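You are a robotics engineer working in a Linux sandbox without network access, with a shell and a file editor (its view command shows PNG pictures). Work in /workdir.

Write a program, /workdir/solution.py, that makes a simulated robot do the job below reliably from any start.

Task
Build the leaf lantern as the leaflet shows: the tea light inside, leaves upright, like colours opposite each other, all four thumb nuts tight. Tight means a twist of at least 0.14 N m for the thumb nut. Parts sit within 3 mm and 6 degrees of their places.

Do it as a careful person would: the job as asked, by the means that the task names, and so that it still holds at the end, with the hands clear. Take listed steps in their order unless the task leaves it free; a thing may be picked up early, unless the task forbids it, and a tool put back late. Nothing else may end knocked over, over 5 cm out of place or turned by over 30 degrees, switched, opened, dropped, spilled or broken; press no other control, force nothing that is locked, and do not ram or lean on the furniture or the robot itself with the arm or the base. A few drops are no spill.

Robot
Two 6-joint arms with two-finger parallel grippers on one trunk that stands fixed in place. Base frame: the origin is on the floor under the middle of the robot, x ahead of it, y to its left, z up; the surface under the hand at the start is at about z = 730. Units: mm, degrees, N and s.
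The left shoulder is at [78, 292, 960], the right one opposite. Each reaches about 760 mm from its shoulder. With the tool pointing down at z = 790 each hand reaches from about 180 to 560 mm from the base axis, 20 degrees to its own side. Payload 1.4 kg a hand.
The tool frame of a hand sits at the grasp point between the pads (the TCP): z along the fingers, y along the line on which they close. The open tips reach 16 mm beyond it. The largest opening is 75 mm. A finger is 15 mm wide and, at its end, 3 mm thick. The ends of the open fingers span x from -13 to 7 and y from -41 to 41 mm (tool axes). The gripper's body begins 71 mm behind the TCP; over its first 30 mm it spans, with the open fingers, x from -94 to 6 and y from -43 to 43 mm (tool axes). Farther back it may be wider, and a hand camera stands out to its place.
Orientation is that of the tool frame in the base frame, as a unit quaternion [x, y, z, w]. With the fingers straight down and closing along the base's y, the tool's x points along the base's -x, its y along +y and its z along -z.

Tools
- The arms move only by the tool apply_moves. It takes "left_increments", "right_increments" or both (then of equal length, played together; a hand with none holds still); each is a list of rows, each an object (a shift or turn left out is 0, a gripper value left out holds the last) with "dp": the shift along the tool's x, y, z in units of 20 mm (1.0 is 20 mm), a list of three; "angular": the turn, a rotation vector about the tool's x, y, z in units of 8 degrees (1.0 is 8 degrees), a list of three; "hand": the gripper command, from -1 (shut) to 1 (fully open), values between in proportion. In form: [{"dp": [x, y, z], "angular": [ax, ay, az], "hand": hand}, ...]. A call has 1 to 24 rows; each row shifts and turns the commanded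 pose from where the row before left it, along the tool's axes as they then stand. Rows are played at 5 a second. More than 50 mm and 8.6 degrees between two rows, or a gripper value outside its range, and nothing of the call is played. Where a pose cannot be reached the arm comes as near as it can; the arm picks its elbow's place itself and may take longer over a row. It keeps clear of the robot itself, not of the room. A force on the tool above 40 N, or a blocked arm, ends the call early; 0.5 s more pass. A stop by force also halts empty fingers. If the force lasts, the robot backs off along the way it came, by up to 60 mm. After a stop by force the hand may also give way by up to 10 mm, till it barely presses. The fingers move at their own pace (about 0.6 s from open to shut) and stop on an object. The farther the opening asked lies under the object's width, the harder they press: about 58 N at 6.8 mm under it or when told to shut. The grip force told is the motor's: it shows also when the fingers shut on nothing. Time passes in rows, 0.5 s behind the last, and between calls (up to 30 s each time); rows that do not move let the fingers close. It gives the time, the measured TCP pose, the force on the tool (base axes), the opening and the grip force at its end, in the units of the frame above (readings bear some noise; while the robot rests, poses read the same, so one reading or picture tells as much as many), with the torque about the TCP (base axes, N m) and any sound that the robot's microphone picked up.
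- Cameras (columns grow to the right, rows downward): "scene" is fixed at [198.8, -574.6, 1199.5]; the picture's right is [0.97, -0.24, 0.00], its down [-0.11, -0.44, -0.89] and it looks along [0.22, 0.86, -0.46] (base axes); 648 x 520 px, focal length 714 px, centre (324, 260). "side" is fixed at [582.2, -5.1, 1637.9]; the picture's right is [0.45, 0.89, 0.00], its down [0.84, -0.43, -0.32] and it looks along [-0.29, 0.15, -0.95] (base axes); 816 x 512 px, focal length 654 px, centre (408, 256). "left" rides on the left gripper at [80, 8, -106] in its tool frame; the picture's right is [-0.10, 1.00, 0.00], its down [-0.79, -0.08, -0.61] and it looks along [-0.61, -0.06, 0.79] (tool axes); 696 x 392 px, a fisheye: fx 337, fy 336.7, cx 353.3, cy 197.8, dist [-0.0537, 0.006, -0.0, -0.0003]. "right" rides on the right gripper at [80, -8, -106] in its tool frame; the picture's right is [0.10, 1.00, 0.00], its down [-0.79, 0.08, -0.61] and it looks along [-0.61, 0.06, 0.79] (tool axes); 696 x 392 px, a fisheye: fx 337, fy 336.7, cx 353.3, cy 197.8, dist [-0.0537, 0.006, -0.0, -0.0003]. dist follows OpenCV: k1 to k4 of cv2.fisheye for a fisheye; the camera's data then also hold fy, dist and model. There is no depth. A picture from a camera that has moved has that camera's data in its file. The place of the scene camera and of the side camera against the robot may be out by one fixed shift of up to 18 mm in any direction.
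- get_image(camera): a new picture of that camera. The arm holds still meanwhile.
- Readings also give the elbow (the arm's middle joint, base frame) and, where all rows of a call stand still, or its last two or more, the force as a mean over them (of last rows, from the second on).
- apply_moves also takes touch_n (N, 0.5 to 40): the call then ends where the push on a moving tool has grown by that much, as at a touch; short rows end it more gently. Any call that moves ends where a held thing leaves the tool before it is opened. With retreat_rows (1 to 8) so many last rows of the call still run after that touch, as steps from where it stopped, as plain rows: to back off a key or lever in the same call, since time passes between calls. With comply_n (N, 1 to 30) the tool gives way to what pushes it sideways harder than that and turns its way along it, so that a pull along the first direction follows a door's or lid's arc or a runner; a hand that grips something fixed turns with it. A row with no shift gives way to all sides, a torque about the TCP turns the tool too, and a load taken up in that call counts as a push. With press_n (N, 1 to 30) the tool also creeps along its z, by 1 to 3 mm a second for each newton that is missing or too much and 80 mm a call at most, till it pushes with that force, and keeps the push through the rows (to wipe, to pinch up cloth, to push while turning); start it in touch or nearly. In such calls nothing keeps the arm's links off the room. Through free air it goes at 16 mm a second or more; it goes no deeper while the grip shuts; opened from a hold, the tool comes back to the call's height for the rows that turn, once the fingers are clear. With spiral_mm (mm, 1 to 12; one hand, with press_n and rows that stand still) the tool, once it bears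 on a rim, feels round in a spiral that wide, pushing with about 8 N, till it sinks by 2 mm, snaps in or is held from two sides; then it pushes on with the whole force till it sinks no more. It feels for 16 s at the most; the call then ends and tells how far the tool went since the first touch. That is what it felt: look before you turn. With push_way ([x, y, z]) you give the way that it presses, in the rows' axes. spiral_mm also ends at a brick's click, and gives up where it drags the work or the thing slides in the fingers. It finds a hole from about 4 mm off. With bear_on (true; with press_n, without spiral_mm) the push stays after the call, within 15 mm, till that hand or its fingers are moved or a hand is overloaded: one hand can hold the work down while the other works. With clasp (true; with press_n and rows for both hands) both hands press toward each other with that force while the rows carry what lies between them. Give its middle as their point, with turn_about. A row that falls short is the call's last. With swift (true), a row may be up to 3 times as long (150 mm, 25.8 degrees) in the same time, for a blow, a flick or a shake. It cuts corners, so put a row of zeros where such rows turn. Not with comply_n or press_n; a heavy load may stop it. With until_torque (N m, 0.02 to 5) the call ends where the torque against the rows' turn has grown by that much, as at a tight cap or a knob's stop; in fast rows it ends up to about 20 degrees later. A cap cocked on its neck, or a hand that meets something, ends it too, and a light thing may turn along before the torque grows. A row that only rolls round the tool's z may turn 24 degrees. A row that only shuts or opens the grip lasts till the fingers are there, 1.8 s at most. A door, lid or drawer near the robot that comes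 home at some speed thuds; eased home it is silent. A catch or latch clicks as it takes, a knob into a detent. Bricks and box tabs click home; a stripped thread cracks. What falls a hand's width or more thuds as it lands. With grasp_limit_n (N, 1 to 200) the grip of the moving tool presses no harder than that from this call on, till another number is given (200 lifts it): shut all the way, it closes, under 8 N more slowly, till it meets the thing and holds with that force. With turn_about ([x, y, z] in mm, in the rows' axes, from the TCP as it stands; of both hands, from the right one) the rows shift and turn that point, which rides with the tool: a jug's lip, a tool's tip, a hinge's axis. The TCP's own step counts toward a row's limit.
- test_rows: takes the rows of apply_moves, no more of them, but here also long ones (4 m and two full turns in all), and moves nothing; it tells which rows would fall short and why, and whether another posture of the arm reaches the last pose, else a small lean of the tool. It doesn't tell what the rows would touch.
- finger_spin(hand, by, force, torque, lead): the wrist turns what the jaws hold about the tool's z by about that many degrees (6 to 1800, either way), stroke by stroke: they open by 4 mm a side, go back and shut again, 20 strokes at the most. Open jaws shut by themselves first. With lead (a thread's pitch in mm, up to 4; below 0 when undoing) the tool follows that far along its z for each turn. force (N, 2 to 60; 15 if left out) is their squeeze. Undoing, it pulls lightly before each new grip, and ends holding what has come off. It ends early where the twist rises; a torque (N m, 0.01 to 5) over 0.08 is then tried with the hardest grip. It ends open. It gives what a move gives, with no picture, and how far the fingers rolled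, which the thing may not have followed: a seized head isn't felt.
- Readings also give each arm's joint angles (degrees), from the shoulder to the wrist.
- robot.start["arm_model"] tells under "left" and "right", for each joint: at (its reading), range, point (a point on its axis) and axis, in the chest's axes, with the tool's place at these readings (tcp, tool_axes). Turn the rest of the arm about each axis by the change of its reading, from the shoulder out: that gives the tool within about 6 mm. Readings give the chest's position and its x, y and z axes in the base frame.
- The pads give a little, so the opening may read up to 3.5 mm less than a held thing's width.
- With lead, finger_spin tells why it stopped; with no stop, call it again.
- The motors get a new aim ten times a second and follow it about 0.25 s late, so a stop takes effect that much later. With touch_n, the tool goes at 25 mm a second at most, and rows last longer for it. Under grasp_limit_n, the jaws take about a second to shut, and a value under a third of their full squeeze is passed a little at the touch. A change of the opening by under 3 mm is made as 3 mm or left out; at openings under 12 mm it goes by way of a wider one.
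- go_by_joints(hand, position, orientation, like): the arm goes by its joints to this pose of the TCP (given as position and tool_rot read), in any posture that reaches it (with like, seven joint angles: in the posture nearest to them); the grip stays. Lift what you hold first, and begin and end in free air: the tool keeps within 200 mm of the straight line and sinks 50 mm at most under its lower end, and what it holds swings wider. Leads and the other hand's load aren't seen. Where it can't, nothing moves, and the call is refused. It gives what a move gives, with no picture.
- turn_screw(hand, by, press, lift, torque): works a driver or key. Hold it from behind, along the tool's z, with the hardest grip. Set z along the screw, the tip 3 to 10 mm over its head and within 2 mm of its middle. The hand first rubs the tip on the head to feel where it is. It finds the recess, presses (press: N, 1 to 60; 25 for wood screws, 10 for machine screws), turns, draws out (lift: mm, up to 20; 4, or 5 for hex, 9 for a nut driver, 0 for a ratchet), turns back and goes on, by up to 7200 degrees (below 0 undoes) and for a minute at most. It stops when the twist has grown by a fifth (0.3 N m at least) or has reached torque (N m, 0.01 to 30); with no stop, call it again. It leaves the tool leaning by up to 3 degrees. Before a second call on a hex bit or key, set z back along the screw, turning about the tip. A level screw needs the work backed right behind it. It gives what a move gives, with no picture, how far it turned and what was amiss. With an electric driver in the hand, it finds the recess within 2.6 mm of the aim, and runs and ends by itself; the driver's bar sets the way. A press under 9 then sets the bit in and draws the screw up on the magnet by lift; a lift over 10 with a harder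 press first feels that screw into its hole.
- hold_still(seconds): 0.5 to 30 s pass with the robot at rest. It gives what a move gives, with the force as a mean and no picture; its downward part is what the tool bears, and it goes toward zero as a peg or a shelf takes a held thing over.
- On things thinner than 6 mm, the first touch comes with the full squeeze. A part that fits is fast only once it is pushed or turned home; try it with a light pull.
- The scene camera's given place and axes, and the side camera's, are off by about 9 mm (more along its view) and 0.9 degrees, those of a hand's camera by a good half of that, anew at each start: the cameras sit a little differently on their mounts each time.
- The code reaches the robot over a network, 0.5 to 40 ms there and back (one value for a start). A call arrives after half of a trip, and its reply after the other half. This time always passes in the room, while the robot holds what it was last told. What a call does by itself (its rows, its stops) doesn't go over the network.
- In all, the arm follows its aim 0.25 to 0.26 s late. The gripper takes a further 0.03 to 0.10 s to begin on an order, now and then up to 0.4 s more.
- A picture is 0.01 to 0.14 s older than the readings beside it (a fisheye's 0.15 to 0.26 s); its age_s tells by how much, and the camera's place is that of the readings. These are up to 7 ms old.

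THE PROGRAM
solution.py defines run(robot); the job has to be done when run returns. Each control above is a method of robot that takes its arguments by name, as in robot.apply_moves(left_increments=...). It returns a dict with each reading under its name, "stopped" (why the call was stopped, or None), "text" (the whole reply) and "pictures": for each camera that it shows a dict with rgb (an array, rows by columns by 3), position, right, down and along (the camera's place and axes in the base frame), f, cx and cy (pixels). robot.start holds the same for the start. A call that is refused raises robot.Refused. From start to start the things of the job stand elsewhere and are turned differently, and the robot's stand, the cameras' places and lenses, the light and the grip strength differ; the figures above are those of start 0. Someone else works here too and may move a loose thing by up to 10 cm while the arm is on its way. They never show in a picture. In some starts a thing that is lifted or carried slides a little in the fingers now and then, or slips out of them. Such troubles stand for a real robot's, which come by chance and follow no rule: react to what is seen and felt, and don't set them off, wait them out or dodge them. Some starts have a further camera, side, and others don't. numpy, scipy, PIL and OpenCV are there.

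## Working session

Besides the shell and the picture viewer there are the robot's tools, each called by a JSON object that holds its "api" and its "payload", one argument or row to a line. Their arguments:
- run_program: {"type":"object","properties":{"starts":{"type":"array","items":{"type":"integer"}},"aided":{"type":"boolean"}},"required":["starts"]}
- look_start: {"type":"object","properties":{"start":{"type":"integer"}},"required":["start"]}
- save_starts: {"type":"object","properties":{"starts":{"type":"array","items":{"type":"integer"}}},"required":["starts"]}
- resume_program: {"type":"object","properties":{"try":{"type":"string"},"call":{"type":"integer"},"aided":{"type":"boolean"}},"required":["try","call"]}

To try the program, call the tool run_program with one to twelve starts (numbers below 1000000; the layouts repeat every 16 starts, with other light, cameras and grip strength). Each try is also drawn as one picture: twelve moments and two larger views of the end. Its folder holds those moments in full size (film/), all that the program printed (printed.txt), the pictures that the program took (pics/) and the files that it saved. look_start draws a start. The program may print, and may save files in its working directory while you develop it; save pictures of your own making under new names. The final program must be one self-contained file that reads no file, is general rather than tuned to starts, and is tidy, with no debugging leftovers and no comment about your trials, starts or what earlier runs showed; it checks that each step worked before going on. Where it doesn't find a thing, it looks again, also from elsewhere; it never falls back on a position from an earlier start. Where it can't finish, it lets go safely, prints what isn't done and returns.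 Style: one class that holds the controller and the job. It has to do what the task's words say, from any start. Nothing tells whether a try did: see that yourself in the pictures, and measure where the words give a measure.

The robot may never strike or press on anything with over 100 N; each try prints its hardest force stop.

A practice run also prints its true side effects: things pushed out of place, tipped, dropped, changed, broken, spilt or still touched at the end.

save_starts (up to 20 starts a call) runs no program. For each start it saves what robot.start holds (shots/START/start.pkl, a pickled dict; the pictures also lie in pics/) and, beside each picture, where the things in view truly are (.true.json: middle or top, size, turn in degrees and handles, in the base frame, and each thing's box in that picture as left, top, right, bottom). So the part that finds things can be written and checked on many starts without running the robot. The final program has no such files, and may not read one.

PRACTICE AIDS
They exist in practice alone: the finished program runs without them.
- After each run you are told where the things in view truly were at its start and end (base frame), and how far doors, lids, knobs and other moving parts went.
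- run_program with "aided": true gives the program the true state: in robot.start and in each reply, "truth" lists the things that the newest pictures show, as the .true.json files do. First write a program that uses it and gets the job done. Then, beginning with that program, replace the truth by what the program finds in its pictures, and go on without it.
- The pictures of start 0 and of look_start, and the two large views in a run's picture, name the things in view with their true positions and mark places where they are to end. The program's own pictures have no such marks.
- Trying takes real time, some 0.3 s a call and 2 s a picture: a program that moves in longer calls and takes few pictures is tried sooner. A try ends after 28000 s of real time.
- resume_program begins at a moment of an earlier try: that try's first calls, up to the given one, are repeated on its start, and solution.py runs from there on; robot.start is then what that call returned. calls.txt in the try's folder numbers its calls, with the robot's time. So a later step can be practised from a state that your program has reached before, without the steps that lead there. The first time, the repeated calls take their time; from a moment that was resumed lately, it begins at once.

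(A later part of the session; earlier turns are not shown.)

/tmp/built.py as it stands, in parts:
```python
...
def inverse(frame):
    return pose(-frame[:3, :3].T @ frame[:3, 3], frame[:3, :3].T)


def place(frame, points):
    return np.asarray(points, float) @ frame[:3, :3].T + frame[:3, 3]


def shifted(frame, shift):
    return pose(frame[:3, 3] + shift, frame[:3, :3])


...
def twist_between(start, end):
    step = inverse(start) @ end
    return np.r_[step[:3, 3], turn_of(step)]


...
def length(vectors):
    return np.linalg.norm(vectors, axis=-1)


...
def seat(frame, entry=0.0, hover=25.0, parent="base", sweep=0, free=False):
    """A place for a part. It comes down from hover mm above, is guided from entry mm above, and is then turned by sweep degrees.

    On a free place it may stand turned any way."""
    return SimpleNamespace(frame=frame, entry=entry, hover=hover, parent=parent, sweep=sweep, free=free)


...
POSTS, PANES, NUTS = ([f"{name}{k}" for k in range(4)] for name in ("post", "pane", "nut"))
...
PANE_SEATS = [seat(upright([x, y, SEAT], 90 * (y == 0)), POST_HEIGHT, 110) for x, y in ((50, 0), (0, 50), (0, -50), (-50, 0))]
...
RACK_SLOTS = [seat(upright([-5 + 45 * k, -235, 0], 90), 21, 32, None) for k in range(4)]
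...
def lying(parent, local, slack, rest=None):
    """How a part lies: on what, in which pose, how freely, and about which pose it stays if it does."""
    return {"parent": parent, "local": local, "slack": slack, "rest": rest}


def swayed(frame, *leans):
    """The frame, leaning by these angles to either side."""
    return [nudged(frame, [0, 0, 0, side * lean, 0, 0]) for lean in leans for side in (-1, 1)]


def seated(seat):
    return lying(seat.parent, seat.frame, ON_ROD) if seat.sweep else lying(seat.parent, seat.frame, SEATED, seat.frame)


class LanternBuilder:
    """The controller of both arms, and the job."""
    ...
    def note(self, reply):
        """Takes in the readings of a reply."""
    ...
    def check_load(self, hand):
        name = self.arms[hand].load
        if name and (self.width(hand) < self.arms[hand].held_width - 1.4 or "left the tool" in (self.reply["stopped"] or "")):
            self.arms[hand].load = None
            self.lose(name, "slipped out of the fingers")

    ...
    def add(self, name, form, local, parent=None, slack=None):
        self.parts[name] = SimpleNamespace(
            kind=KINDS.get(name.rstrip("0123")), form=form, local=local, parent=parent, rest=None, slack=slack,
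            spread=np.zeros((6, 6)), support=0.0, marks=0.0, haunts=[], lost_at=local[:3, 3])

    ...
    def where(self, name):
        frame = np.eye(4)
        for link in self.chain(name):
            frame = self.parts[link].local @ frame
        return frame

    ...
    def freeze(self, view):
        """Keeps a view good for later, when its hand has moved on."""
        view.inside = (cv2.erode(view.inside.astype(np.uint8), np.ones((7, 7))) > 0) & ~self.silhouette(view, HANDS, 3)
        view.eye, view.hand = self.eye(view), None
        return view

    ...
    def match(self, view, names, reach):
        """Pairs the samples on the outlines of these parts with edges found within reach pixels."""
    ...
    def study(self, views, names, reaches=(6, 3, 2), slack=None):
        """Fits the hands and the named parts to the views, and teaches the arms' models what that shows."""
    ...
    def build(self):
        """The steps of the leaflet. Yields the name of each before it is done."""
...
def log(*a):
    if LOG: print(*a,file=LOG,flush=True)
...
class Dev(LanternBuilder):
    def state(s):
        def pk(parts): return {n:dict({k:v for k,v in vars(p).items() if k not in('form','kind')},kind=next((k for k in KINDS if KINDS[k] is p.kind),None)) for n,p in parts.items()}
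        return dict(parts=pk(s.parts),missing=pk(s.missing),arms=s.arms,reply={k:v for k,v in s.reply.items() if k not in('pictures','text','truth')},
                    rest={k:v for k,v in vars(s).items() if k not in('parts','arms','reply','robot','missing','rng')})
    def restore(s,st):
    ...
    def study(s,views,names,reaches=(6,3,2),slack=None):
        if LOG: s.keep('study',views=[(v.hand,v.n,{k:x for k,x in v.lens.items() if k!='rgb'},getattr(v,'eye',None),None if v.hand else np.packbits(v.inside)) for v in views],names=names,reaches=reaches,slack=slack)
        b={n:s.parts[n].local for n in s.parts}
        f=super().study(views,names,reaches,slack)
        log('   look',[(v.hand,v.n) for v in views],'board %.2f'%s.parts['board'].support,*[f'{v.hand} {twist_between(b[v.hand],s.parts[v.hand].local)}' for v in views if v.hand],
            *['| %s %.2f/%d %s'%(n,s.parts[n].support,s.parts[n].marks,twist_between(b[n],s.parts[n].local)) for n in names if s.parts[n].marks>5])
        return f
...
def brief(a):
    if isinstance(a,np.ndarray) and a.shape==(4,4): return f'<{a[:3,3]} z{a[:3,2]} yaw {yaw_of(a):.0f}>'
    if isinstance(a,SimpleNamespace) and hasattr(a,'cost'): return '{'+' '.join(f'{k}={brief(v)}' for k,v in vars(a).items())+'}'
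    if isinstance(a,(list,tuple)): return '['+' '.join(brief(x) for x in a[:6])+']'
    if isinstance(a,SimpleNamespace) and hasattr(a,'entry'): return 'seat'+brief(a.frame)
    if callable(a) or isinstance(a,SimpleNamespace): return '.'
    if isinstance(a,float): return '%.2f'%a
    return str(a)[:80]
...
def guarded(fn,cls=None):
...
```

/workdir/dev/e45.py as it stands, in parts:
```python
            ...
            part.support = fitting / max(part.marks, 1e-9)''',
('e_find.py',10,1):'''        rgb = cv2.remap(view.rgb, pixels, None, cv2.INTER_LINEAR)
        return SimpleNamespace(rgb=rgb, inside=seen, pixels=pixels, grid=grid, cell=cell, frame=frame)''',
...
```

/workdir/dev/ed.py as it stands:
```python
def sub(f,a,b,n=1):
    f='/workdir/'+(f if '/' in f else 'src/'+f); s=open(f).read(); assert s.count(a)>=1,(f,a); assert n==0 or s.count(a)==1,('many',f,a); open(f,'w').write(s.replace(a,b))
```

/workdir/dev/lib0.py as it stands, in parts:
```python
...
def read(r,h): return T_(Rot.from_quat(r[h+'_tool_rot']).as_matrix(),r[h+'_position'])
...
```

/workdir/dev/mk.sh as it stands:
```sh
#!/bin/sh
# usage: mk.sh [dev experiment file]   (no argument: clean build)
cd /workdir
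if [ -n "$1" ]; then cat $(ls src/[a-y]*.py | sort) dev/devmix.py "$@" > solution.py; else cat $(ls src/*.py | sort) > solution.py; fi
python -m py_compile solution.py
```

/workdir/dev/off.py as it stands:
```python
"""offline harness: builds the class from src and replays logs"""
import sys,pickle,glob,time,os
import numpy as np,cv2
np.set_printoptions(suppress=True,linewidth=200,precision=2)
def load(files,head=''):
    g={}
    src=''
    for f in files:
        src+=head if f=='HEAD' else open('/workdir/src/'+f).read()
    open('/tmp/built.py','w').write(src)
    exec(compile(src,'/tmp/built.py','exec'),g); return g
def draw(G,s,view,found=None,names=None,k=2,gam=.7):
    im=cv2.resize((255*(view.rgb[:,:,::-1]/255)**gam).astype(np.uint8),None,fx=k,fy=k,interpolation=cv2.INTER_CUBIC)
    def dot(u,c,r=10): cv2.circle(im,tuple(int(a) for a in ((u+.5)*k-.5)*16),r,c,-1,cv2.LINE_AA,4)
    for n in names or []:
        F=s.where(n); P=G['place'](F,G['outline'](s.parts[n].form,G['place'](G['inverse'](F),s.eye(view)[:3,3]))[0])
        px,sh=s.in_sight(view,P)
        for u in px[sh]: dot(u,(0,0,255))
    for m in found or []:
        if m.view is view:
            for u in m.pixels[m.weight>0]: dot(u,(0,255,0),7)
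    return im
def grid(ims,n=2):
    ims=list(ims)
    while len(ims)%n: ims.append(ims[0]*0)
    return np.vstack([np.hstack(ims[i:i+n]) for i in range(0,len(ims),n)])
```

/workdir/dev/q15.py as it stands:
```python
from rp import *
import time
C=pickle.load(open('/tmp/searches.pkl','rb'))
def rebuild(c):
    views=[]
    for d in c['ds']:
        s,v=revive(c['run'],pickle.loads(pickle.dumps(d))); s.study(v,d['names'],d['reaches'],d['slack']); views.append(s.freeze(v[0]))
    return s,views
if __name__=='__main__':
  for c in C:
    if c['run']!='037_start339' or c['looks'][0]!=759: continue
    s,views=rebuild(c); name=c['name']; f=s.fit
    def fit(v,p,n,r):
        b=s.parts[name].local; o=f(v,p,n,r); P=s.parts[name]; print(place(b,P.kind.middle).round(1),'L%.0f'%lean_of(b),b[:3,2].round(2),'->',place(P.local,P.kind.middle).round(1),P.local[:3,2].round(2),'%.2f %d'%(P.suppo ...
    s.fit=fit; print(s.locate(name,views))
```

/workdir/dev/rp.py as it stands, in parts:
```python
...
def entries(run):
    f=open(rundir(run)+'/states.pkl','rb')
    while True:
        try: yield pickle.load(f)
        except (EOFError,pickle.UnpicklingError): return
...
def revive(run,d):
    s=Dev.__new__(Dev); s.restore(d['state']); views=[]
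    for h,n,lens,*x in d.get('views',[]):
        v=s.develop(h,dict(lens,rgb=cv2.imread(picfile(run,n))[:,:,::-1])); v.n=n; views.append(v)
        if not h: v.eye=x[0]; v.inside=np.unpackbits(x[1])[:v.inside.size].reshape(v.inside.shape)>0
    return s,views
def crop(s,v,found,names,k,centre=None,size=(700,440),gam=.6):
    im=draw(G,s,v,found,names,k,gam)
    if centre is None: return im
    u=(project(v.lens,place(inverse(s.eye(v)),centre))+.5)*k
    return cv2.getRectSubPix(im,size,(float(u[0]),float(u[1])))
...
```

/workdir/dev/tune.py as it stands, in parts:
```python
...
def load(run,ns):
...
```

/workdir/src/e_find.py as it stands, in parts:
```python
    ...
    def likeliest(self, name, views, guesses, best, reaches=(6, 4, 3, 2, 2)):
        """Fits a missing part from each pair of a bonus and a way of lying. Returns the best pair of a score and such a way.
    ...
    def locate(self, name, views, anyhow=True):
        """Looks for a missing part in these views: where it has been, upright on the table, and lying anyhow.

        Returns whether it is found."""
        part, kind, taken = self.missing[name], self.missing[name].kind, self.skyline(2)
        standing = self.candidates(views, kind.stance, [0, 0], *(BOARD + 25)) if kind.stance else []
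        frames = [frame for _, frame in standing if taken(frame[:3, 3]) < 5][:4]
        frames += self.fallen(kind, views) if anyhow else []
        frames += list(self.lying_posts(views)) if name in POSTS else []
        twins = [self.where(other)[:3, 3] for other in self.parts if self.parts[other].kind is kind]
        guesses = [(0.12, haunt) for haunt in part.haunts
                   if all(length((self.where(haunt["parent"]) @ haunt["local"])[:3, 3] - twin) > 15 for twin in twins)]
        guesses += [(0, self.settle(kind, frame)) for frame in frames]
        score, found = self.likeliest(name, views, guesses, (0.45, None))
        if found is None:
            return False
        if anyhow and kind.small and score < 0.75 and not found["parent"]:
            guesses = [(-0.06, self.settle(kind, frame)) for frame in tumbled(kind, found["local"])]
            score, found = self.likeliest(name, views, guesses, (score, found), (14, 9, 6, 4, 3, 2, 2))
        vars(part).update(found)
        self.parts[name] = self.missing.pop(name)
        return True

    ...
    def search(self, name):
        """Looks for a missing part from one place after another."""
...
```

```bash
cd /workdir/dev; cat > q25.py <<'EOF'
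from q15 import *
ims=[]
for c in C[::6]:
    if c['run'] not in('035_start113','035_start117'): continue
    s,views=rebuild(c); n='pane0'
    print(c['run'],c['looks'],{k:(p.parent,p.local[:3,3].round()) for k,p in s.parts.items() if k in POSTS+PANES+['base']})
    s.missing[n]=s.parts.pop(n); s.missing[n].haunts=[seated(x) for x in PANE_SEATS]
    s.fallen=lambda *a:[]; f=s.fit
    def fit(v,p,names,r):
        b=s.parts[n].local; o=f(v,p,names,r); P=s.parts[n]; print(b[:3,3],twist_between(b,P.local),'%.2f %d'%(P.support,P.marks)); return o
    s.fit=fit; print(s.locate(n,views)); 
    for v in views[:4]: ims.append(crop(s,v,None,[n],2,place(s.where(n),[0,0,50]),(350,300)))
cv2.imwrite('../v/a.png',grid(ims,4))
EOF
timeout 300 python q25.py
```

```text
035_start113 [429, 431, 433, 436] {'base': (None, array([-69.,  -5.,   1.])), 'post0': ('base', array([-50.,  50.,  11.])), 'pane0': (None, array([  -5., -235.,   -0.])), 'post1': ('base', array([-50., -50.,  11.])), 'pane1': (None, array([  40., -235.,   -0.])), 'post2': ('base', array([50., 50., 11.])), 'pane2': (None, array([  85., -235.,   -0.])), 'pane3': (None, array([ 130., -235.,   -0.]))}
[50.  0. 11.] [ 0.54 -2.67  0.72 -1.32 -0.57  0.48] 0.50 34
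[ 0. 50. 11.] [-0.53 -0.6   0.4  -0.25 -0.67 -4.63] 0.54 98
[  0. -50.  11.] [0.5  0.81 0.17 1.7  1.   1.31] 0.45 77
[-50.   0.  11.] [-1.06 -3.   -0.76 -1.56  0.14 -0.41] 0.63 84
True
035_start117 [724, 727, 730, 732, 734, 736, 738, 741] {'base': (None, array([-88., -59.,   1.])), 'post0': ('base', array([-51.,  50.,  11.])), 'pane0': (None, array([  -5., -235.,   -0.])), 'pane1': (None, array([  40., -235.,   -0.])), 'pane2': (None, array([  85., -235.,   -0.])), 'post3': ('base', array([50., 50., 11.])), 'pane3': (None, array([ 130., -235.,   -0.])), 'post1': ('base', array([-50., -50.,  11.]))}
[50.  0. 11.] [-0.44 -0.88 -0.09 -0.54 -0.12  1.7 ] 0.64 36
[ 0. 50. 11.] [ 1.2  -2.59 -0.22 -1.25 -0.91  0.67] 0.62 185
[  0. -50.  11.] [-0.13  1.51  1.48  0.93  0.11  0.31] 0.61 100
[-50.   0.  11.] [-1.94 -2.71 -1.08 -1.09  1.91 -2.91] 0.76 121
True
```

View /workdir/v/a.png

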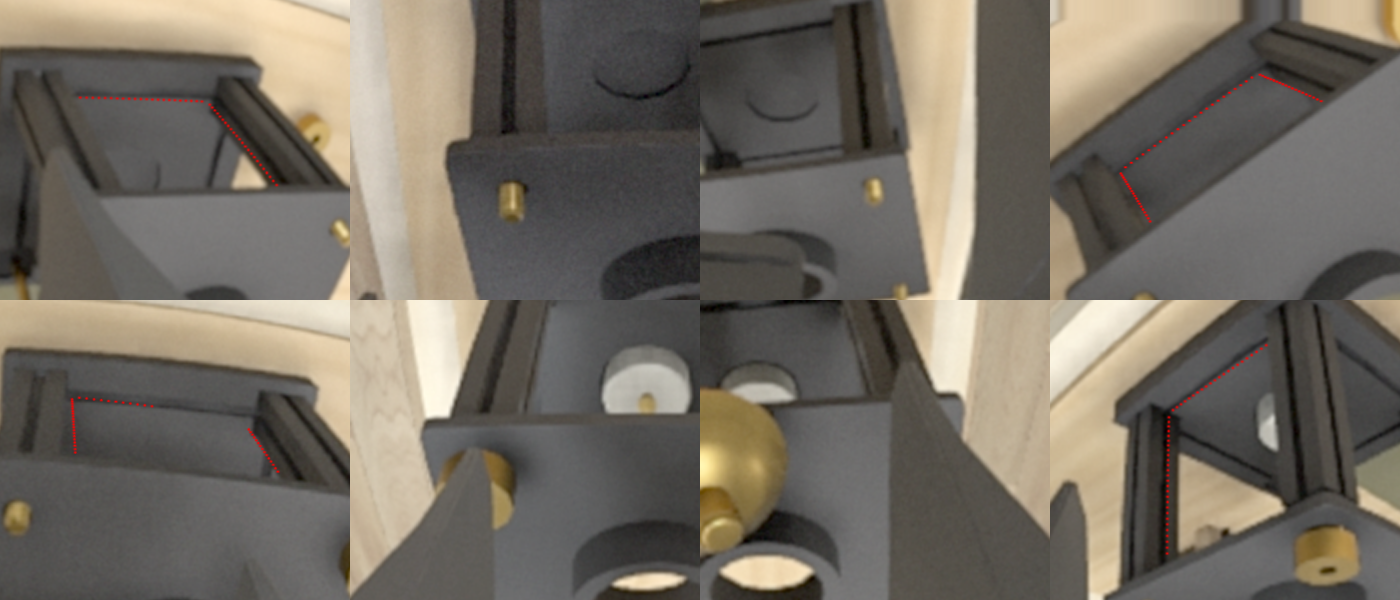

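```bash
cd /workdir/dev; cat > q26.py <<'EOF'
from q15 import *
from multiprocessing import Pool
base=LanternBuilder.materials
def score(s,views,name,haunts,dark):
    t=Dev.__new__(Dev); t.restore(pickle.loads(pickle.dumps(s.state())))
    if name in t.parts: t.missing[name]=t.parts.pop(name)
    def m(v):
        k=base(v); d=k['dark']*(1-k['mat']) if dark==2 else k['dark'] if dark else k['black']
        return dict(k,black=d,dark=d)
    t.materials=m
    return t.likeliest(name,views,[(0.12,h) for h in haunts],(0,None))[0] if haunts else 0
def seats(run):
    out=[]; last={}
    for d in entries(run):
        if d['tag']=='study':
            P=d['state']['parts']; k=sum(P[n]['parent']=='base' for n in PANES if n in P)
            if len(d['views'])==2 and 1<=k<=4 and P['roof']['parent'] is None and not any(a.load for a in d['state']['arms'].values()) and k not in last: last[k]=d
    for k,d in last.items():
        s,views=revive(run,d); s.study(views,d['names'],d['reaches'],d['slack']); views=[s.freeze(v) for v in views]
        n=d['names'][0]; t='full %.2f'%score(s,views,n,[seated(seat(s.parts[n].rest))],2) if n in PANES and s.parts[n].rest is not None else ''
        r=[x for x in PANES if x in s.parts and not s.parts[x].parent]
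        if r and k<4: t+=' empty %.2f'%score(s,views,r[0],[seated(x) for x in PANE_SEATS[k:]],2)
        out.append(t)
    return run+' '+' | '.join(out)
def posts(c):
    s,views=rebuild(c); n=c['name']; part=s.missing[n]
    twins=[s.where(o)[:3,3] for o in s.parts if s.parts[o].kind is part.kind]
    H=[h for h in part.haunts if all(length((s.where(h['parent'])@h['local'])[:3,3]-t)>15 for t in twins)]
    return '%s %s %.2f %.2f %.2f  %s'%(c['run'],n,*[score(s,views,n,H,d) for d in (0,1,2)],str(c['found'])[:70])
runs=[os.path.basename(r) for r in sorted(glob.glob('/workdir/runs/03[68]_start*'))][::2]
with Pool(2) as p:
    for t in p.imap(seats,runs): print(t,flush=True)
    for t in p.imap(posts,[c for c in C if c['name'] in POSTS+['roof']]): print(t,flush=True)
EOF
timeout 560 python q26.py 2>&1 | cut -c1-200
```

```text
036_start300 full 0.87 empty 0.64 | full 1.04 empty 0.38 | full 0.86 empty 0.24 | full 0.91
036_start302 full 1.02 empty 0.70 | full 1.03 empty 0.39 | full 0.99 empty 0.63 | full 1.01
036_start305 full 1.00 empty 0.62 | full 1.03 empty 0.42 | full 0.97 empty 0.54 | full 0.98
036_start309 full 1.03 empty 0.62 | full 1.02 empty 0.56 | full 0.98 empty 0.31 | full 1.00
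036_start312 full 1.02 empty 0.79 | full 1.04 empty 0.44 | full 0.90 empty 0.50 | full 0.99
036_start314 full 1.02 empty 0.62 | full 1.03 empty 0.43 | full 0.87 empty 0.47 | full 0.92
038_start400 full 1.00 empty 0.66 | full 1.04 empty 0.42 | full 1.00 empty 0.56 | full 0.97
038_start403 full 0.97 empty 0.75 | full 1.05 empty 0.67 | full 1.00 empty 0.36 | full 1.00
038_start405 
038_start408 full 1.01 empty 0.72 | full 1.04 empty 0.38 | full 0.99 empty 0.31 | full 0.98
038_start410 full 0.95 empty 0.67 | full 1.02 empty 0.56 | full 0.98 empty 0.55 | full 0.94
038_start412 full 0.93 empty 0.59 | full 1.04 empty 0.40 | full 0.95 empty 0.42 | full 1.01
```

```bash
cd /workdir/dev; grep -l "searches.pkl','wb'" *.py; cat $(grep -l "searches.pkl','wb'" *.py | head -1); grep -n "TROUBLE\|locate\|FOUND" ../runs/033_start7[136]/log.txt ../runs/034_start92/log.txt ../runs/033_start74/log.txt | grep -i "pane" | cut -c1-200 | head -30
```

```text
q14.py
"""collects the searches of the dev runs"""
from rp import *
import re
out=[]
for R in sorted(glob.glob('/workdir/runs/03[5-8]_*')):
    run=os.path.basename(R); L=open(R+'/log.txt').read().split('\n'); cur=None; cases=[]
    for i,l in enumerate(L):
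        if l.startswith('>> search'): cur=dict(run=run,name=l.split()[2],looks=[])
        elif cur and l.startswith('   look'): cur['looks'].append(int(re.search(r"', (\d+)\)",l).group(1)))
        elif cur and l.startswith('<< locate') and 'True' in l:
            nxt=[float(m.group(1)) for x in L[i:i+60] if x.startswith('   look') for m in [re.search(r'\| %s ([\d.]+)/'%cur['name'],x)] if m][:4]
            cur['found']=L[i+1][:90] if 'FOUND' in L[i+1] else ''; cur['next']=nxt
            if re.match('nut|light|dome',cur['name']) and len(cur['looks'])<=8: cases.append(cur)
            cur=None
    if not cases: continue
    want={n for c in cases for n in c['looks']}; E={}
    for d in entries(run):
        if d['tag']=='study' and d['views'][0][1] in want and d['views'][0][1] not in E: E[d['views'][0][1]]=d
    for c in cases: c['ds']=[E[n] for n in c['looks']]; out.append(c)
pickle.dump(out,open('/tmp/searches.pkl','wb')); print(len(out))
../runs/033_start71/log.txt:714:!! TROUBLE 432 the pane has not stayed as it was put
../runs/033_start71/log.txt:739:<< locate pane1 True 3.3s
../runs/033_start73/log.txt:630:!! TROUBLE 443 the right hand does not get the pane in
../runs/033_start73/log.txt:742:!! TROUBLE 546 the right hand does not get the pane in
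../runs/033_start73/log.txt:1042:!! TROUBLE 736 the right hand does not get the pane right down
../runs/033_start73/log.txt:1098:!! TROUBLE 766 the pane has not stayed as it was put
../runs/033_start73/log.txt:1122:<< locate pane3 True 3.0s
../runs/033_start76/log.txt:897:!! TROUBLE 589 the pane has not stayed as it was put
../runs/033_start76/log.txt:923:<< locate pane3 True 4.2s
../runs/034_start92/log.txt:852:!! TROUBLE 530 the pane is not where it was
../runs/034_start92/log.txt:870:<< locate pane3 False 3.6s
../runs/034_start92/log.txt:883:<< locate pane3 False 7.2s
../runs/034_start92/log.txt:897:<< locate pane3 False 11.2s
../runs/034_start92/log.txt:910:<< locate pane3 False 14.7s
../runs/034_start92/log.txt:923:<< locate pane3 False 17.3s
../runs/034_start92/log.txt:936:<< locate pane3 False 19.5s
../runs/034_start92/log.txt:946:!! TROUBLE 584 the pane is nowhere to be seen
../runs/034_start92/log.txt:964:<< locate pane3 False 3.6s
../runs/034_start92/log.txt:977:<< locate pane3 False 7.3s
../runs/034_start92/log.txt:990:<< locate pane3 False 10.5s
../runs/034_start92/log.txt:1003:<< locate pane3 False 11.7s
../runs/034_start92/log.txt:1016:<< locate pane3 False 14.8s
../runs/034_start92/log.txt:1029:<< locate pane3 False 17.6s
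../runs/034_start92/log.txt:1039:!! TROUBLE 638 the pane is nowhere to be seen
../runs/034_start92/log.txt:1057:<< locate pane3 False 3.5s
../runs/034_start92/log.txt:1070:<< locate pane3 False 6.5s
../runs/034_start92/log.txt:1083:<< locate pane3 False 8.7s
../runs/034_start92/log.txt:1096:<< locate pane3 False 10.0s
../runs/034_start92/log.txt:1109:<< locate pane3 False 12.4s
../runs/034_start92/log.txt:1122:<< locate pane3 False 14.2s
```

```bash
cd /workdir/dev; cat > q27.py <<'EOF'
from rp import *
import re
out=[]
for R in sorted(glob.glob('/workdir/runs/03[3-8]_*')):
    run=os.path.basename(R)
    if not os.path.exists(R+'/log.txt'): continue
    L=open(R+'/log.txt').read().split('\n'); cur=None; cases=[]; seen=0
    for i,l in enumerate(L):
        if l.startswith('>> search'): cur=dict(run=run,name=l.split()[2],looks=[])
        elif cur and l.startswith('   look'): cur['looks'].append(int(re.search(r"', (\d+)\)",l).group(1)))
        elif cur and l.startswith('<< locate'):
            cur['found']=L[i+1][:90] if 'FOUND' in L[i+1] else l
            if cur['name'][:4]=='pane' and seen<2 or re.match('post|roof',cur['name']) and run>'035' and seen<6: cases.append(cur); seen+=1
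            cur=None
    if not cases: continue
    want={n for c in cases for n in c['looks']}; E={}
    for d in entries(run):
        if d['tag']=='study' and d['views'][0][1] in want and d['views'][0][1] not in E: E[d['views'][0][1]]=d
    for c in cases: c['ds']=[E[n] for n in c['looks']]; out.append(c)
pickle.dump(out,open('/tmp/searches2.pkl','wb')); print(len(out))
EOF
timeout 300 python q27.py; cat > q28.py <<'EOF'
src=open('q26.py').read().split('runs=[')[0]; exec(src)
def safe(c):
    try: return posts(c)
    except Exception as e: return c['run']+' EXC '+repr(e)
with Pool(2) as p:
    for t in p.imap(safe,pickle.load(open('/tmp/searches2.pkl','rb'))): print(t,flush=True)
EOF
timeout 270 python q28.py 2>&1 | cut -c1-150
```

```text
68
033_start71 pane1 0.76 0.97 0.97  << locate pane1 True 3.3s
033_start73 pane3 0.79 1.03 1.03  << locate pane3 True 3.0s
033_start74 pane0 0.15 0.27 0.27  << locate pane0 False 3.1s
033_start74 pane0 0.15 0.25 0.25  << locate pane0 False 2.5s
033_start76 pane3 1.01 1.01 1.01  << locate pane3 True 4.2s
034_start92 pane3 0.30 0.84 0.84  << locate pane3 False 3.6s
034_start92 pane3 0.27 0.52 0.51  << locate pane3 False 3.6s
035_start100 post0 0.21 0.37 0.35  ** FOUND post0 <[161.14 109.51  10.48] z[-0.98 -0.2   0.01] yaw -78> N
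035_start100 post2 0.95 0.95 0.95  ** FOUND post2 <[-49.06 257.87  -0.03] z[0.   0.01 1.  ] yaw -3> None 
035_start102 post3 0.21 0.26 0.25  ** FOUND post3 <[-88.28 237.81  24.83] z[ 1.    0.03 -0.  ] yaw 92> No
035_start102 roof 0.32 0.39 0.34  ** FOUND roof <[113.67 102.76  47.77] z[0.04 0.73 0.68] yaw 177> None 
035_start104 roof 0.37 0.49 0.42  ** FOUND roof <[61.74 69.8   6.9 ] z[-0. -0. -1.] yaw -145> None 0.17
035_start104 roof 1.08 1.08 1.08  ** FOUND roof <[61.88 69.7   6.67] z[-0. -0. -1.] yaw -145> None 0.22
035_start104 roof 1.08 1.08 1.08  ** FOUND roof <[61.81 69.77  6.86] z[-0.  0. -1.] yaw -145> None 0.35
035_start104 roof 1.08 1.08 1.08  ** FOUND roof <[61.81 69.75  6.82] z[-0.  0. -1.] yaw -145> None 0.30
035_start107 post1 0.36 0.40 0.40  ** FOUND post1 <[-166.57  254.23   10.5 ] z[ 0.93 -0.37 -0.  ] yaw 68>
035_start109 post3 1.03 1.03 1.03  ** FOUND post3 <[-49.36 315.06   0.15] z[ 0.   -0.01  1.  ] yaw 0> Non
035_start109 roof 1.06 1.06 1.06  ** FOUND roof <[112.17 177.29   0.56] z[ 0. -0.  1.] yaw 3> None 0.19
035_start111 pane3 0.42 1.06 1.06  << locate pane3 False 13.1s
035_start111 roof 0.65 0.65 0.65  ** FOUND roof <[ 62.51 238.29   0.01] z[0. 0. 1.] yaw 85> None 0.16
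035_start113 post3 0.14 0.18 0.16  ** FOUND post3 <[ 98.71 344.11  10.04] z[-0.9  -0.43  0.  ] yaw -64> N
035_start113 post3 1.09 1.09 1.09  ** FOUND post3 <[ 98.6  344.08  10.08] z[-0.9  -0.43  0.  ] yaw -65> N
035_start113 post3 1.08 1.08 1.08  ** FOUND post3 <[ 98.48 344.08  10.11] z[-0.9  -0.43  0.  ] yaw -64> N
035_start113 post3 1.08 1.08 1.08  ** FOUND post3 <[ 98.5  344.12  10.11] z[-0.9  -0.43  0.  ] yaw -64> N
035_start114 roof 0.35 0.45 0.40  ** FOUND roof <[100.33 196.68   0.01] z[ 0. -0.  1.] yaw 2> None 0.25
035_start117 post2 0.15 0.34 0.34  ** FOUND post2 <[109.21 203.15  10.08] z[-1.   -0.03  0.  ] yaw -88> N
035_start117 post2 1.08 1.08 1.08  ** FOUND post2 <[108.87 203.22  10.72] z[-1.   -0.03  0.  ] yaw -71> N
035_start117 post1 0.17 0.27 0.26  ** FOUND post1 <[-12.68 293.63  10.04] z[-0.03 -1.    0.  ] yaw -2> No
035_start117 post1 0.95 0.95 0.95  ** FOUND post1 <[109.34 203.34  10.06] z[-1.   -0.03 -0.  ] yaw -88> N
035_start124 roof 0.67 0.67 0.67  ** FOUND roof <[125.14 275.55  -0.27] z[0. 0. 1.] yaw 1> None 0.39
036_start310 roof 0.21 0.22 0.22  << locate roof True 7.4s
036_start314 roof 0.26 0.28 0.28  << locate roof True 9.7s
037_start324 post3 0.26 0.36 0.32  ** FOUND post3 <[182.21  30.3   11.72] z[-0.71  0.7   0.  ] yaw -135> 
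037_start324 post3 1.06 1.06 1.06  ** FOUND post3 <[182.2   30.43  11.85] z[-0.71  0.7  -0.  ] yaw -135> 
037_start324 post3 1.05 1.05 1.05  ** FOUND post3 <[182.11  30.28  11.79] z[-0.71  0.7   0.  ] yaw -135> 
037_start324 post3 1.05 1.05 1.05  ** FOUND post3 <[182.24  30.19  11.77] z[-0.71  0.7   0.  ] yaw -135> 
037_start324 post3 1.06 1.06 1.06  ** FOUND post3 <[182.34  30.17  11.68] z[-0.71  0.7   0.  ] yaw -135> 
037_start324 post3 1.06 1.06 1.06  ** FOUND post3 <[182.37  30.22  11.64] z[-0.71  0.7   0.  ] yaw -135> 
037_start339 roof 0.32 0.40 0.35  ** FOUND roof <[125.29 215.26  -0.07] z[-0.  0.  1.] yaw 68> None 0.24
038_start400 post3 0.19 0.70 0.68  ** FOUND post3 <[105.82 311.79  10.39] z[-0.39 -0.92  0.09] yaw -23> N
038_start401 post3 0.20 0.23 0.22  << locate post3 False 3.6s
038_start401 post3 0.24 0.26 0.25  << locate post3 False 4.7s
038_start401 post3 0.24 0.27 0.26  << locate post3 False 4.1s
038_start401 post3 0.28 0.32 0.30  << locate post3 False 7.9s
038_start401 post3 0.28 0.30 0.30  << locate post3 False 3.7s
038_start401 post3 0.25 0.28 0.27  << locate post3 False 3.8s
038_start403 post0 0.30 0.34 0.34  ** FOUND post0 <[-33.23  69.88   1.18] z[0. 0. 1.] yaw 135> None 0.98
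038_start404 post1 0.34 0.36 0.36  ** FOUND post1 <[ 81.23 102.    11.24] z[-0.97  0.23 -0.01] yaw -104> 
038_start405 post2 0.16 0.29 0.29  ** FOUND post2 <[74.02 86.69 11.55] z[-0.64  0.77 -0.01] yaw -140> Non
038_start405 post2 1.08 1.08 1.08  ** FOUND post2 <[61.34 79.05 11.75] z[-0.69  0.73 -0.01] yaw 123> None
038_start405 post2 1.09 1.09 1.09  ** FOUND post2 <[56.06 74.93 11.99] z[-0.59  0.81 -0.01] yaw 87> None 
038_start405 post2 1.09 1.09 1.09  ** FOUND post2 <[60.77 76.48 11.89] z[-0.67  0.75 -0.01] yaw 84> None 
038_start405 post2 1.07 1.07 1.07  ** FOUND post2 <[62.51 79.8  11.89] z[-0.7   0.71 -0.01] yaw 93> None 
038_start405 post2 1.07 1.07 1.07  ** FOUND post2 <[53.87 74.2  11.87] z[-0.55  0.83 -0.01] yaw 79> None 
038_start406 post1 0.20 0.37 0.37  ** FOUND post1 <[ 64.01 148.15  11.34] z[-0.83  0.55  0.08] yaw -124> 
038_start406 post2 0.23 0.28 0.26  ** FOUND post2 <[81.86 71.33 11.63] z[-0.57  0.82 -0.01] yaw -145> Non
038_start409 post0 1.03 1.03 1.03  ** FOUND post0 <[-49.55 148.75   0.11] z[0. 0. 1.] yaw 1> None 0.65
038_start409 post1 0.23 0.31 0.29  ** FOUND post1 <[169.72  77.32  11.79] z[-0.99 -0.11 -0.  ] yaw 71> No
038_start409 post3 0.32 0.36 0.36  ** FOUND post3 <[136.1   77.07  11.84] z[-0.85  0.53 -0.01] yaw 82> No
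038_start410 post2 0.17 0.32 0.32  ** FOUND post2 <[ 76.13 249.04  22.25] z[-0.99 -0.01 -0.13] yaw -90> N
038_start411 post2 0.15 0.24 0.24  ** FOUND post2 <[ 77.72 316.55  10.02] z[-1.   -0.01 -0.  ] yaw -90> N
038_start412 post3 0.14 0.23 0.23  ** FOUND post3 <[126.47 197.24  10.06] z[-0.96  0.28  0.  ] yaw -106> 
038_start412 post3 1.08 1.08 1.08  ** FOUND post3 <[-39.02 105.15   9.96] z[ 0.98  0.18 -0.  ] yaw 117> N
038_start412 post3 1.03 1.09 1.09  ** FOUND post3 <[15.16 98.23 10.34] z[-0.09  1.    0.  ] yaw -17> None
038_start412 post2 0.24 0.34 0.31  ** FOUND post2 <[ 11.39 -35.55  11.4 ] z[-0.23  0.97  0.  ] yaw -167> 
038_start412 post0 0.40 0.45 0.44  ** FOUND post0 <[-48.45 153.06  32.26] z[-0.59  0.78 -0.2 ] yaw 180> N
038_start414 post1 0.99 0.99 0.99  ** FOUND post1 <[-50.01 204.69   0.05] z[ 0.   -0.01  1.  ] yaw -1> No
038_start414 roof 0.18 0.19 0.19  ** FOUND roof <[ 77.96 197.07  -0.03] z[0. 0. 1.] yaw -50> None 0.43
```

```bash
cd /workdir/dev; python - <<'EOF'
from ed import sub
sub('e_find.py','''self.likeliest(name, views, guesses, (0.45, None))''','''self.likeliest(name, views, guesses, (0.7 if name in PANES else 0.45, None))''')
EOF
cat > q29.py <<'EOF'
from q15 import *
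ims=[]
for c in pickle.load(open('/tmp/searches2.pkl','rb')):
    if c['name'] not in PANES: continue
    for leans in ((3,),(1,3,5)):
        s,views=rebuild(c); n=c['name']; P=s.missing[n]
        rest=RACK_SLOTS[int(n[-1])].frame
        P.haunts=[lying(None,f,[1.5,.7,.05,3,.05,.7],rest) for f in swayed(rest,*leans)]+P.haunts
        sc=[]; f=s.likeliest
        def lk(*a):
            r=f(*a); sc.append(round(float(r[0]),2)); return r
        s.likeliest=lk; ok=s.locate(n,views)
        print(c['run'],n,leans,sc,ok and (s.parts[n].parent,brief(s.parts[n].local)),flush=True)
    if ok:
        for v in views[:4]: ims.append(crop(s,v,None,[n],2,place(s.where(n),[0,0,50]),(330,260)))
cv2.imwrite('../v/a.png',grid(ims,4))
EOF
timeout 500 python q29.py
```

```text
033_start71 pane1 (3,) [0.97] ('base', '<[ 1.13 48.58 10.63] z[-0.01  0.01  1.  ] yaw 0>')
033_start71 pane1 (1, 3, 5) [0.97] ('base', '<[ 1.13 48.58 10.63] z[-0.01  0.01  1.  ] yaw 0>')
033_start73 pane3 (3,) [1.03] ('base', '<[-49.27  -0.56  10.68] z[-0.01 -0.    1.  ] yaw 89>')
033_start73 pane3 (1, 3, 5) [1.03] ('base', '<[-49.27  -0.56  10.68] z[-0.01 -0.    1.  ] yaw 89>')
033_start74 pane0 (3,) [0.7] False
033_start74 pane0 (1, 3, 5) [0.7] False
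033_start74 pane0 (3,) [0.7] False
033_start74 pane0 (1, 3, 5) [0.7] False
033_start76 pane3 (3,) [1.01] ('base', '<[-48.58   0.64  10.59] z[-0.01 -0.    1.  ] yaw -90>')
033_start76 pane3 (1, 3, 5) [1.01] ('base', '<[-48.58   0.64  10.59] z[-0.01 -0.    1.  ] yaw -90>')
034_start92 pane3 (3,) [0.85] (None, '<[ 129.72 -234.83    0.21] z[0.07 0.   1.  ] yaw 89>')
034_start92 pane3 (1, 3, 5) [0.85] (None, '<[ 129.72 -234.83    0.21] z[0.07 0.   1.  ] yaw 89>')
034_start92 pane3 (3,) [1.02] (None, '<[ 128.71 -234.44    0.73] z[0.07 0.   1.  ] yaw 90>')
034_start92 pane3 (1, 3, 5) [1.03] (None, '<[ 128.76 -234.43    0.74] z[0.07 0.   1.  ] yaw 90>')
035_start111 pane3 (3,) [1.06] (None, '<[ 129.76 -237.21    0.25] z[ 0.06 -0.    1.  ] yaw 90>')
035_start111 pane3 (1, 3, 5) [1.06] (None, '<[ 129.76 -237.21    0.25] z[ 0.06 -0.    1.  ] yaw 90>')
```

View /workdir/v/a.png

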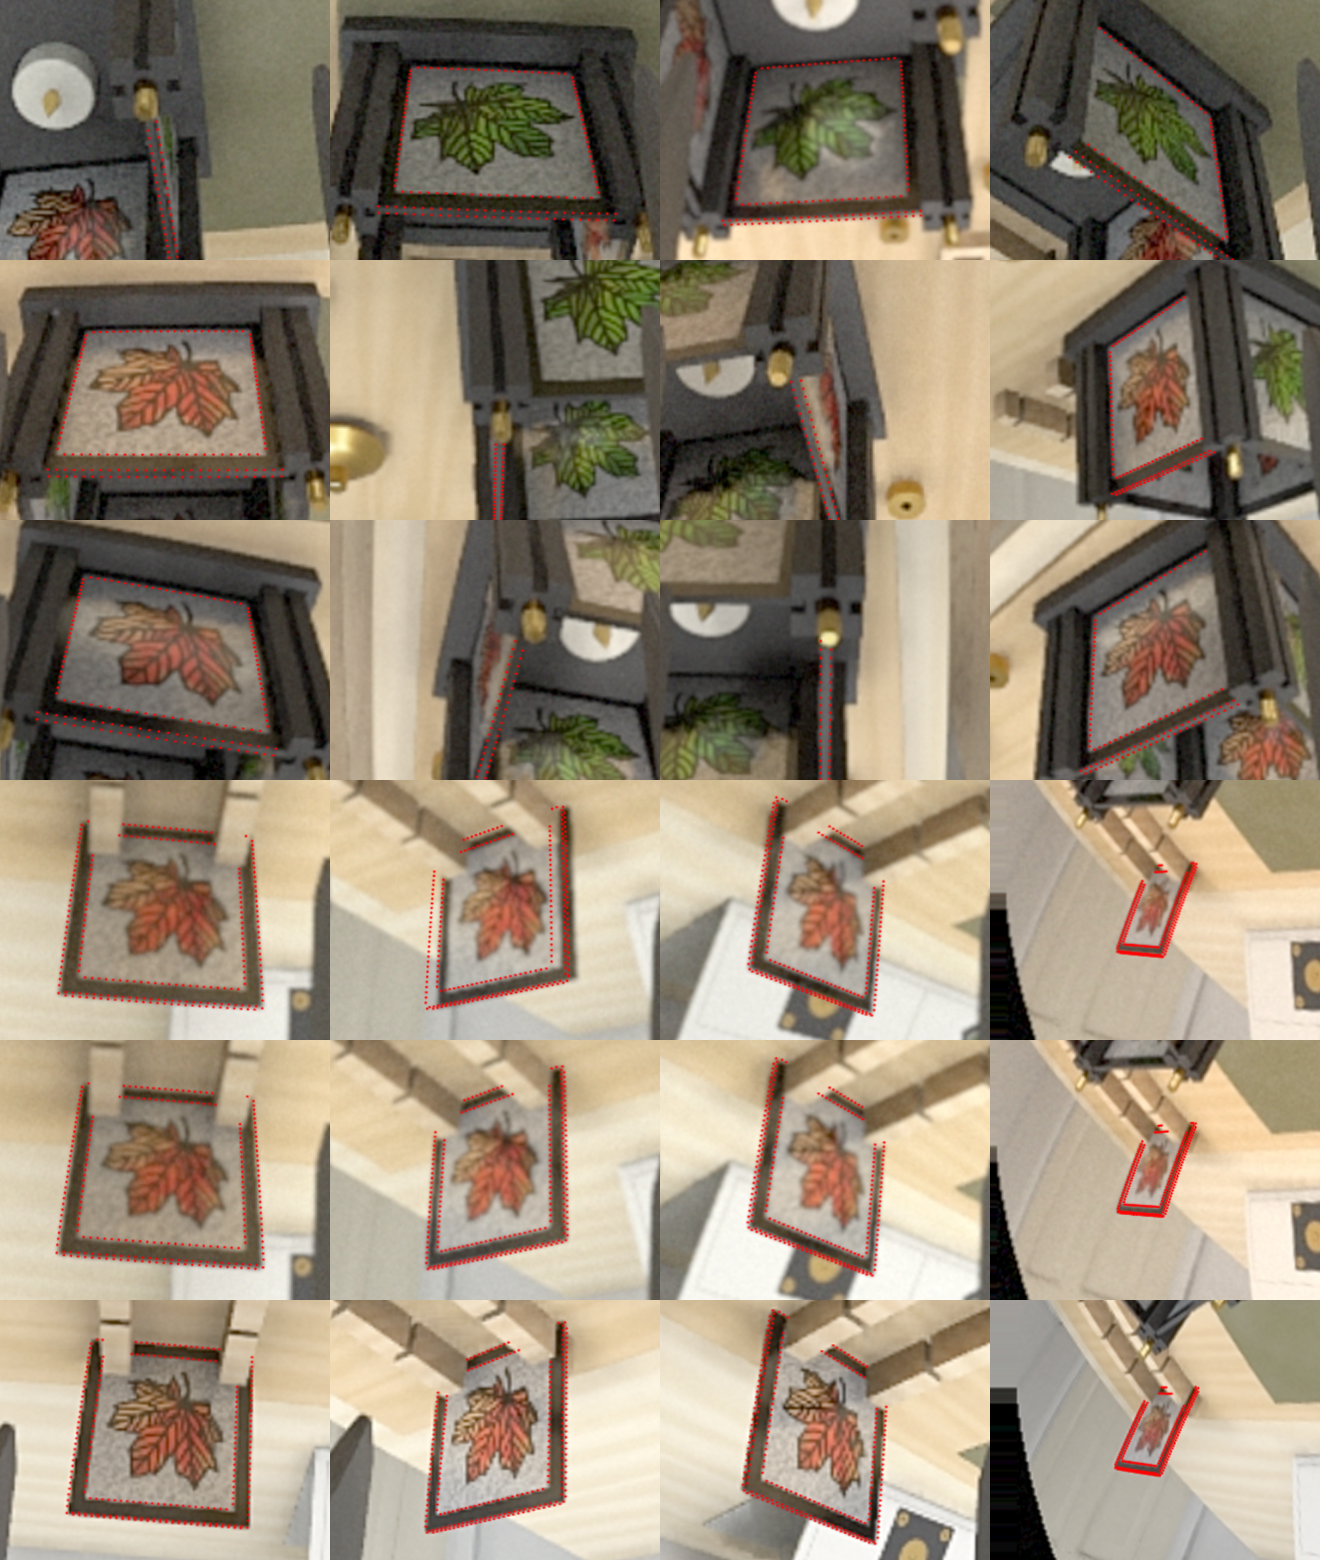

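```bash
cd /workdir; grep -o '.\{80\}the pane.\{60\}' runs/033_start74/printed.txt | head -2; cat > dev/x16.py <<'EOF'

class PaneDrops(Dev):
    """lets each pane fall back into its slot once, for practice"""
    def __init__(s,robot):
        super().__init__(robot); s.dropped=set(); s.drill=None
    def run_rows(s,hand,aims,*a,**k):
        A=s.arms[hand]; n=A.load
        if s.drill is None and 'base' in s.parts:
            s.drill=length(place(inverse(s.parts['platform'].local),np.zeros(3))[:2]-[400,-28])>25
        if s.drill and n in PANES and n not in s.dropped and aims:
            s.dropped.add(n); h=(5,9,13,17)[len(s.dropped)-1]
            super().run_rows(hand,[shifted(A.aim,h*Z)],pace=15); print('*drop',n,h,end=' ')
            for o in (-0.7,-1): s.note(s.robot.apply_moves(**{hand+'_increments':[{'hand':o},{},{}]}))
            s.check_load(hand)
        return super().run_rows(hand,aims,*a,**k)
    def locate(s,name,views,anyhow=True):
        r=super().locate(name,views,anyhow)
        if anyhow: print('(%s %s)'%(name,r and brief(s.where(name))),end=' ')
        if anyhow and not r and len(views)>=12: raise KeyError('halt')
        return r
def job(s):
    for step in s.build():
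        if step=='the roof': break
run=guarded(job,PaneDrops)
EOF
sh dev/mk.sh dev/x16.py
```

```text
; post1 218; post0 260; post2 303; post3 361; [!405 the right hand does not get the pane right down] [!423 the right hand does not get the pane righ
 right hand does not get the pane right down] [!468 the right hand does not get the pane right down] [!491 the pane is not where it was] [!549 the p
```

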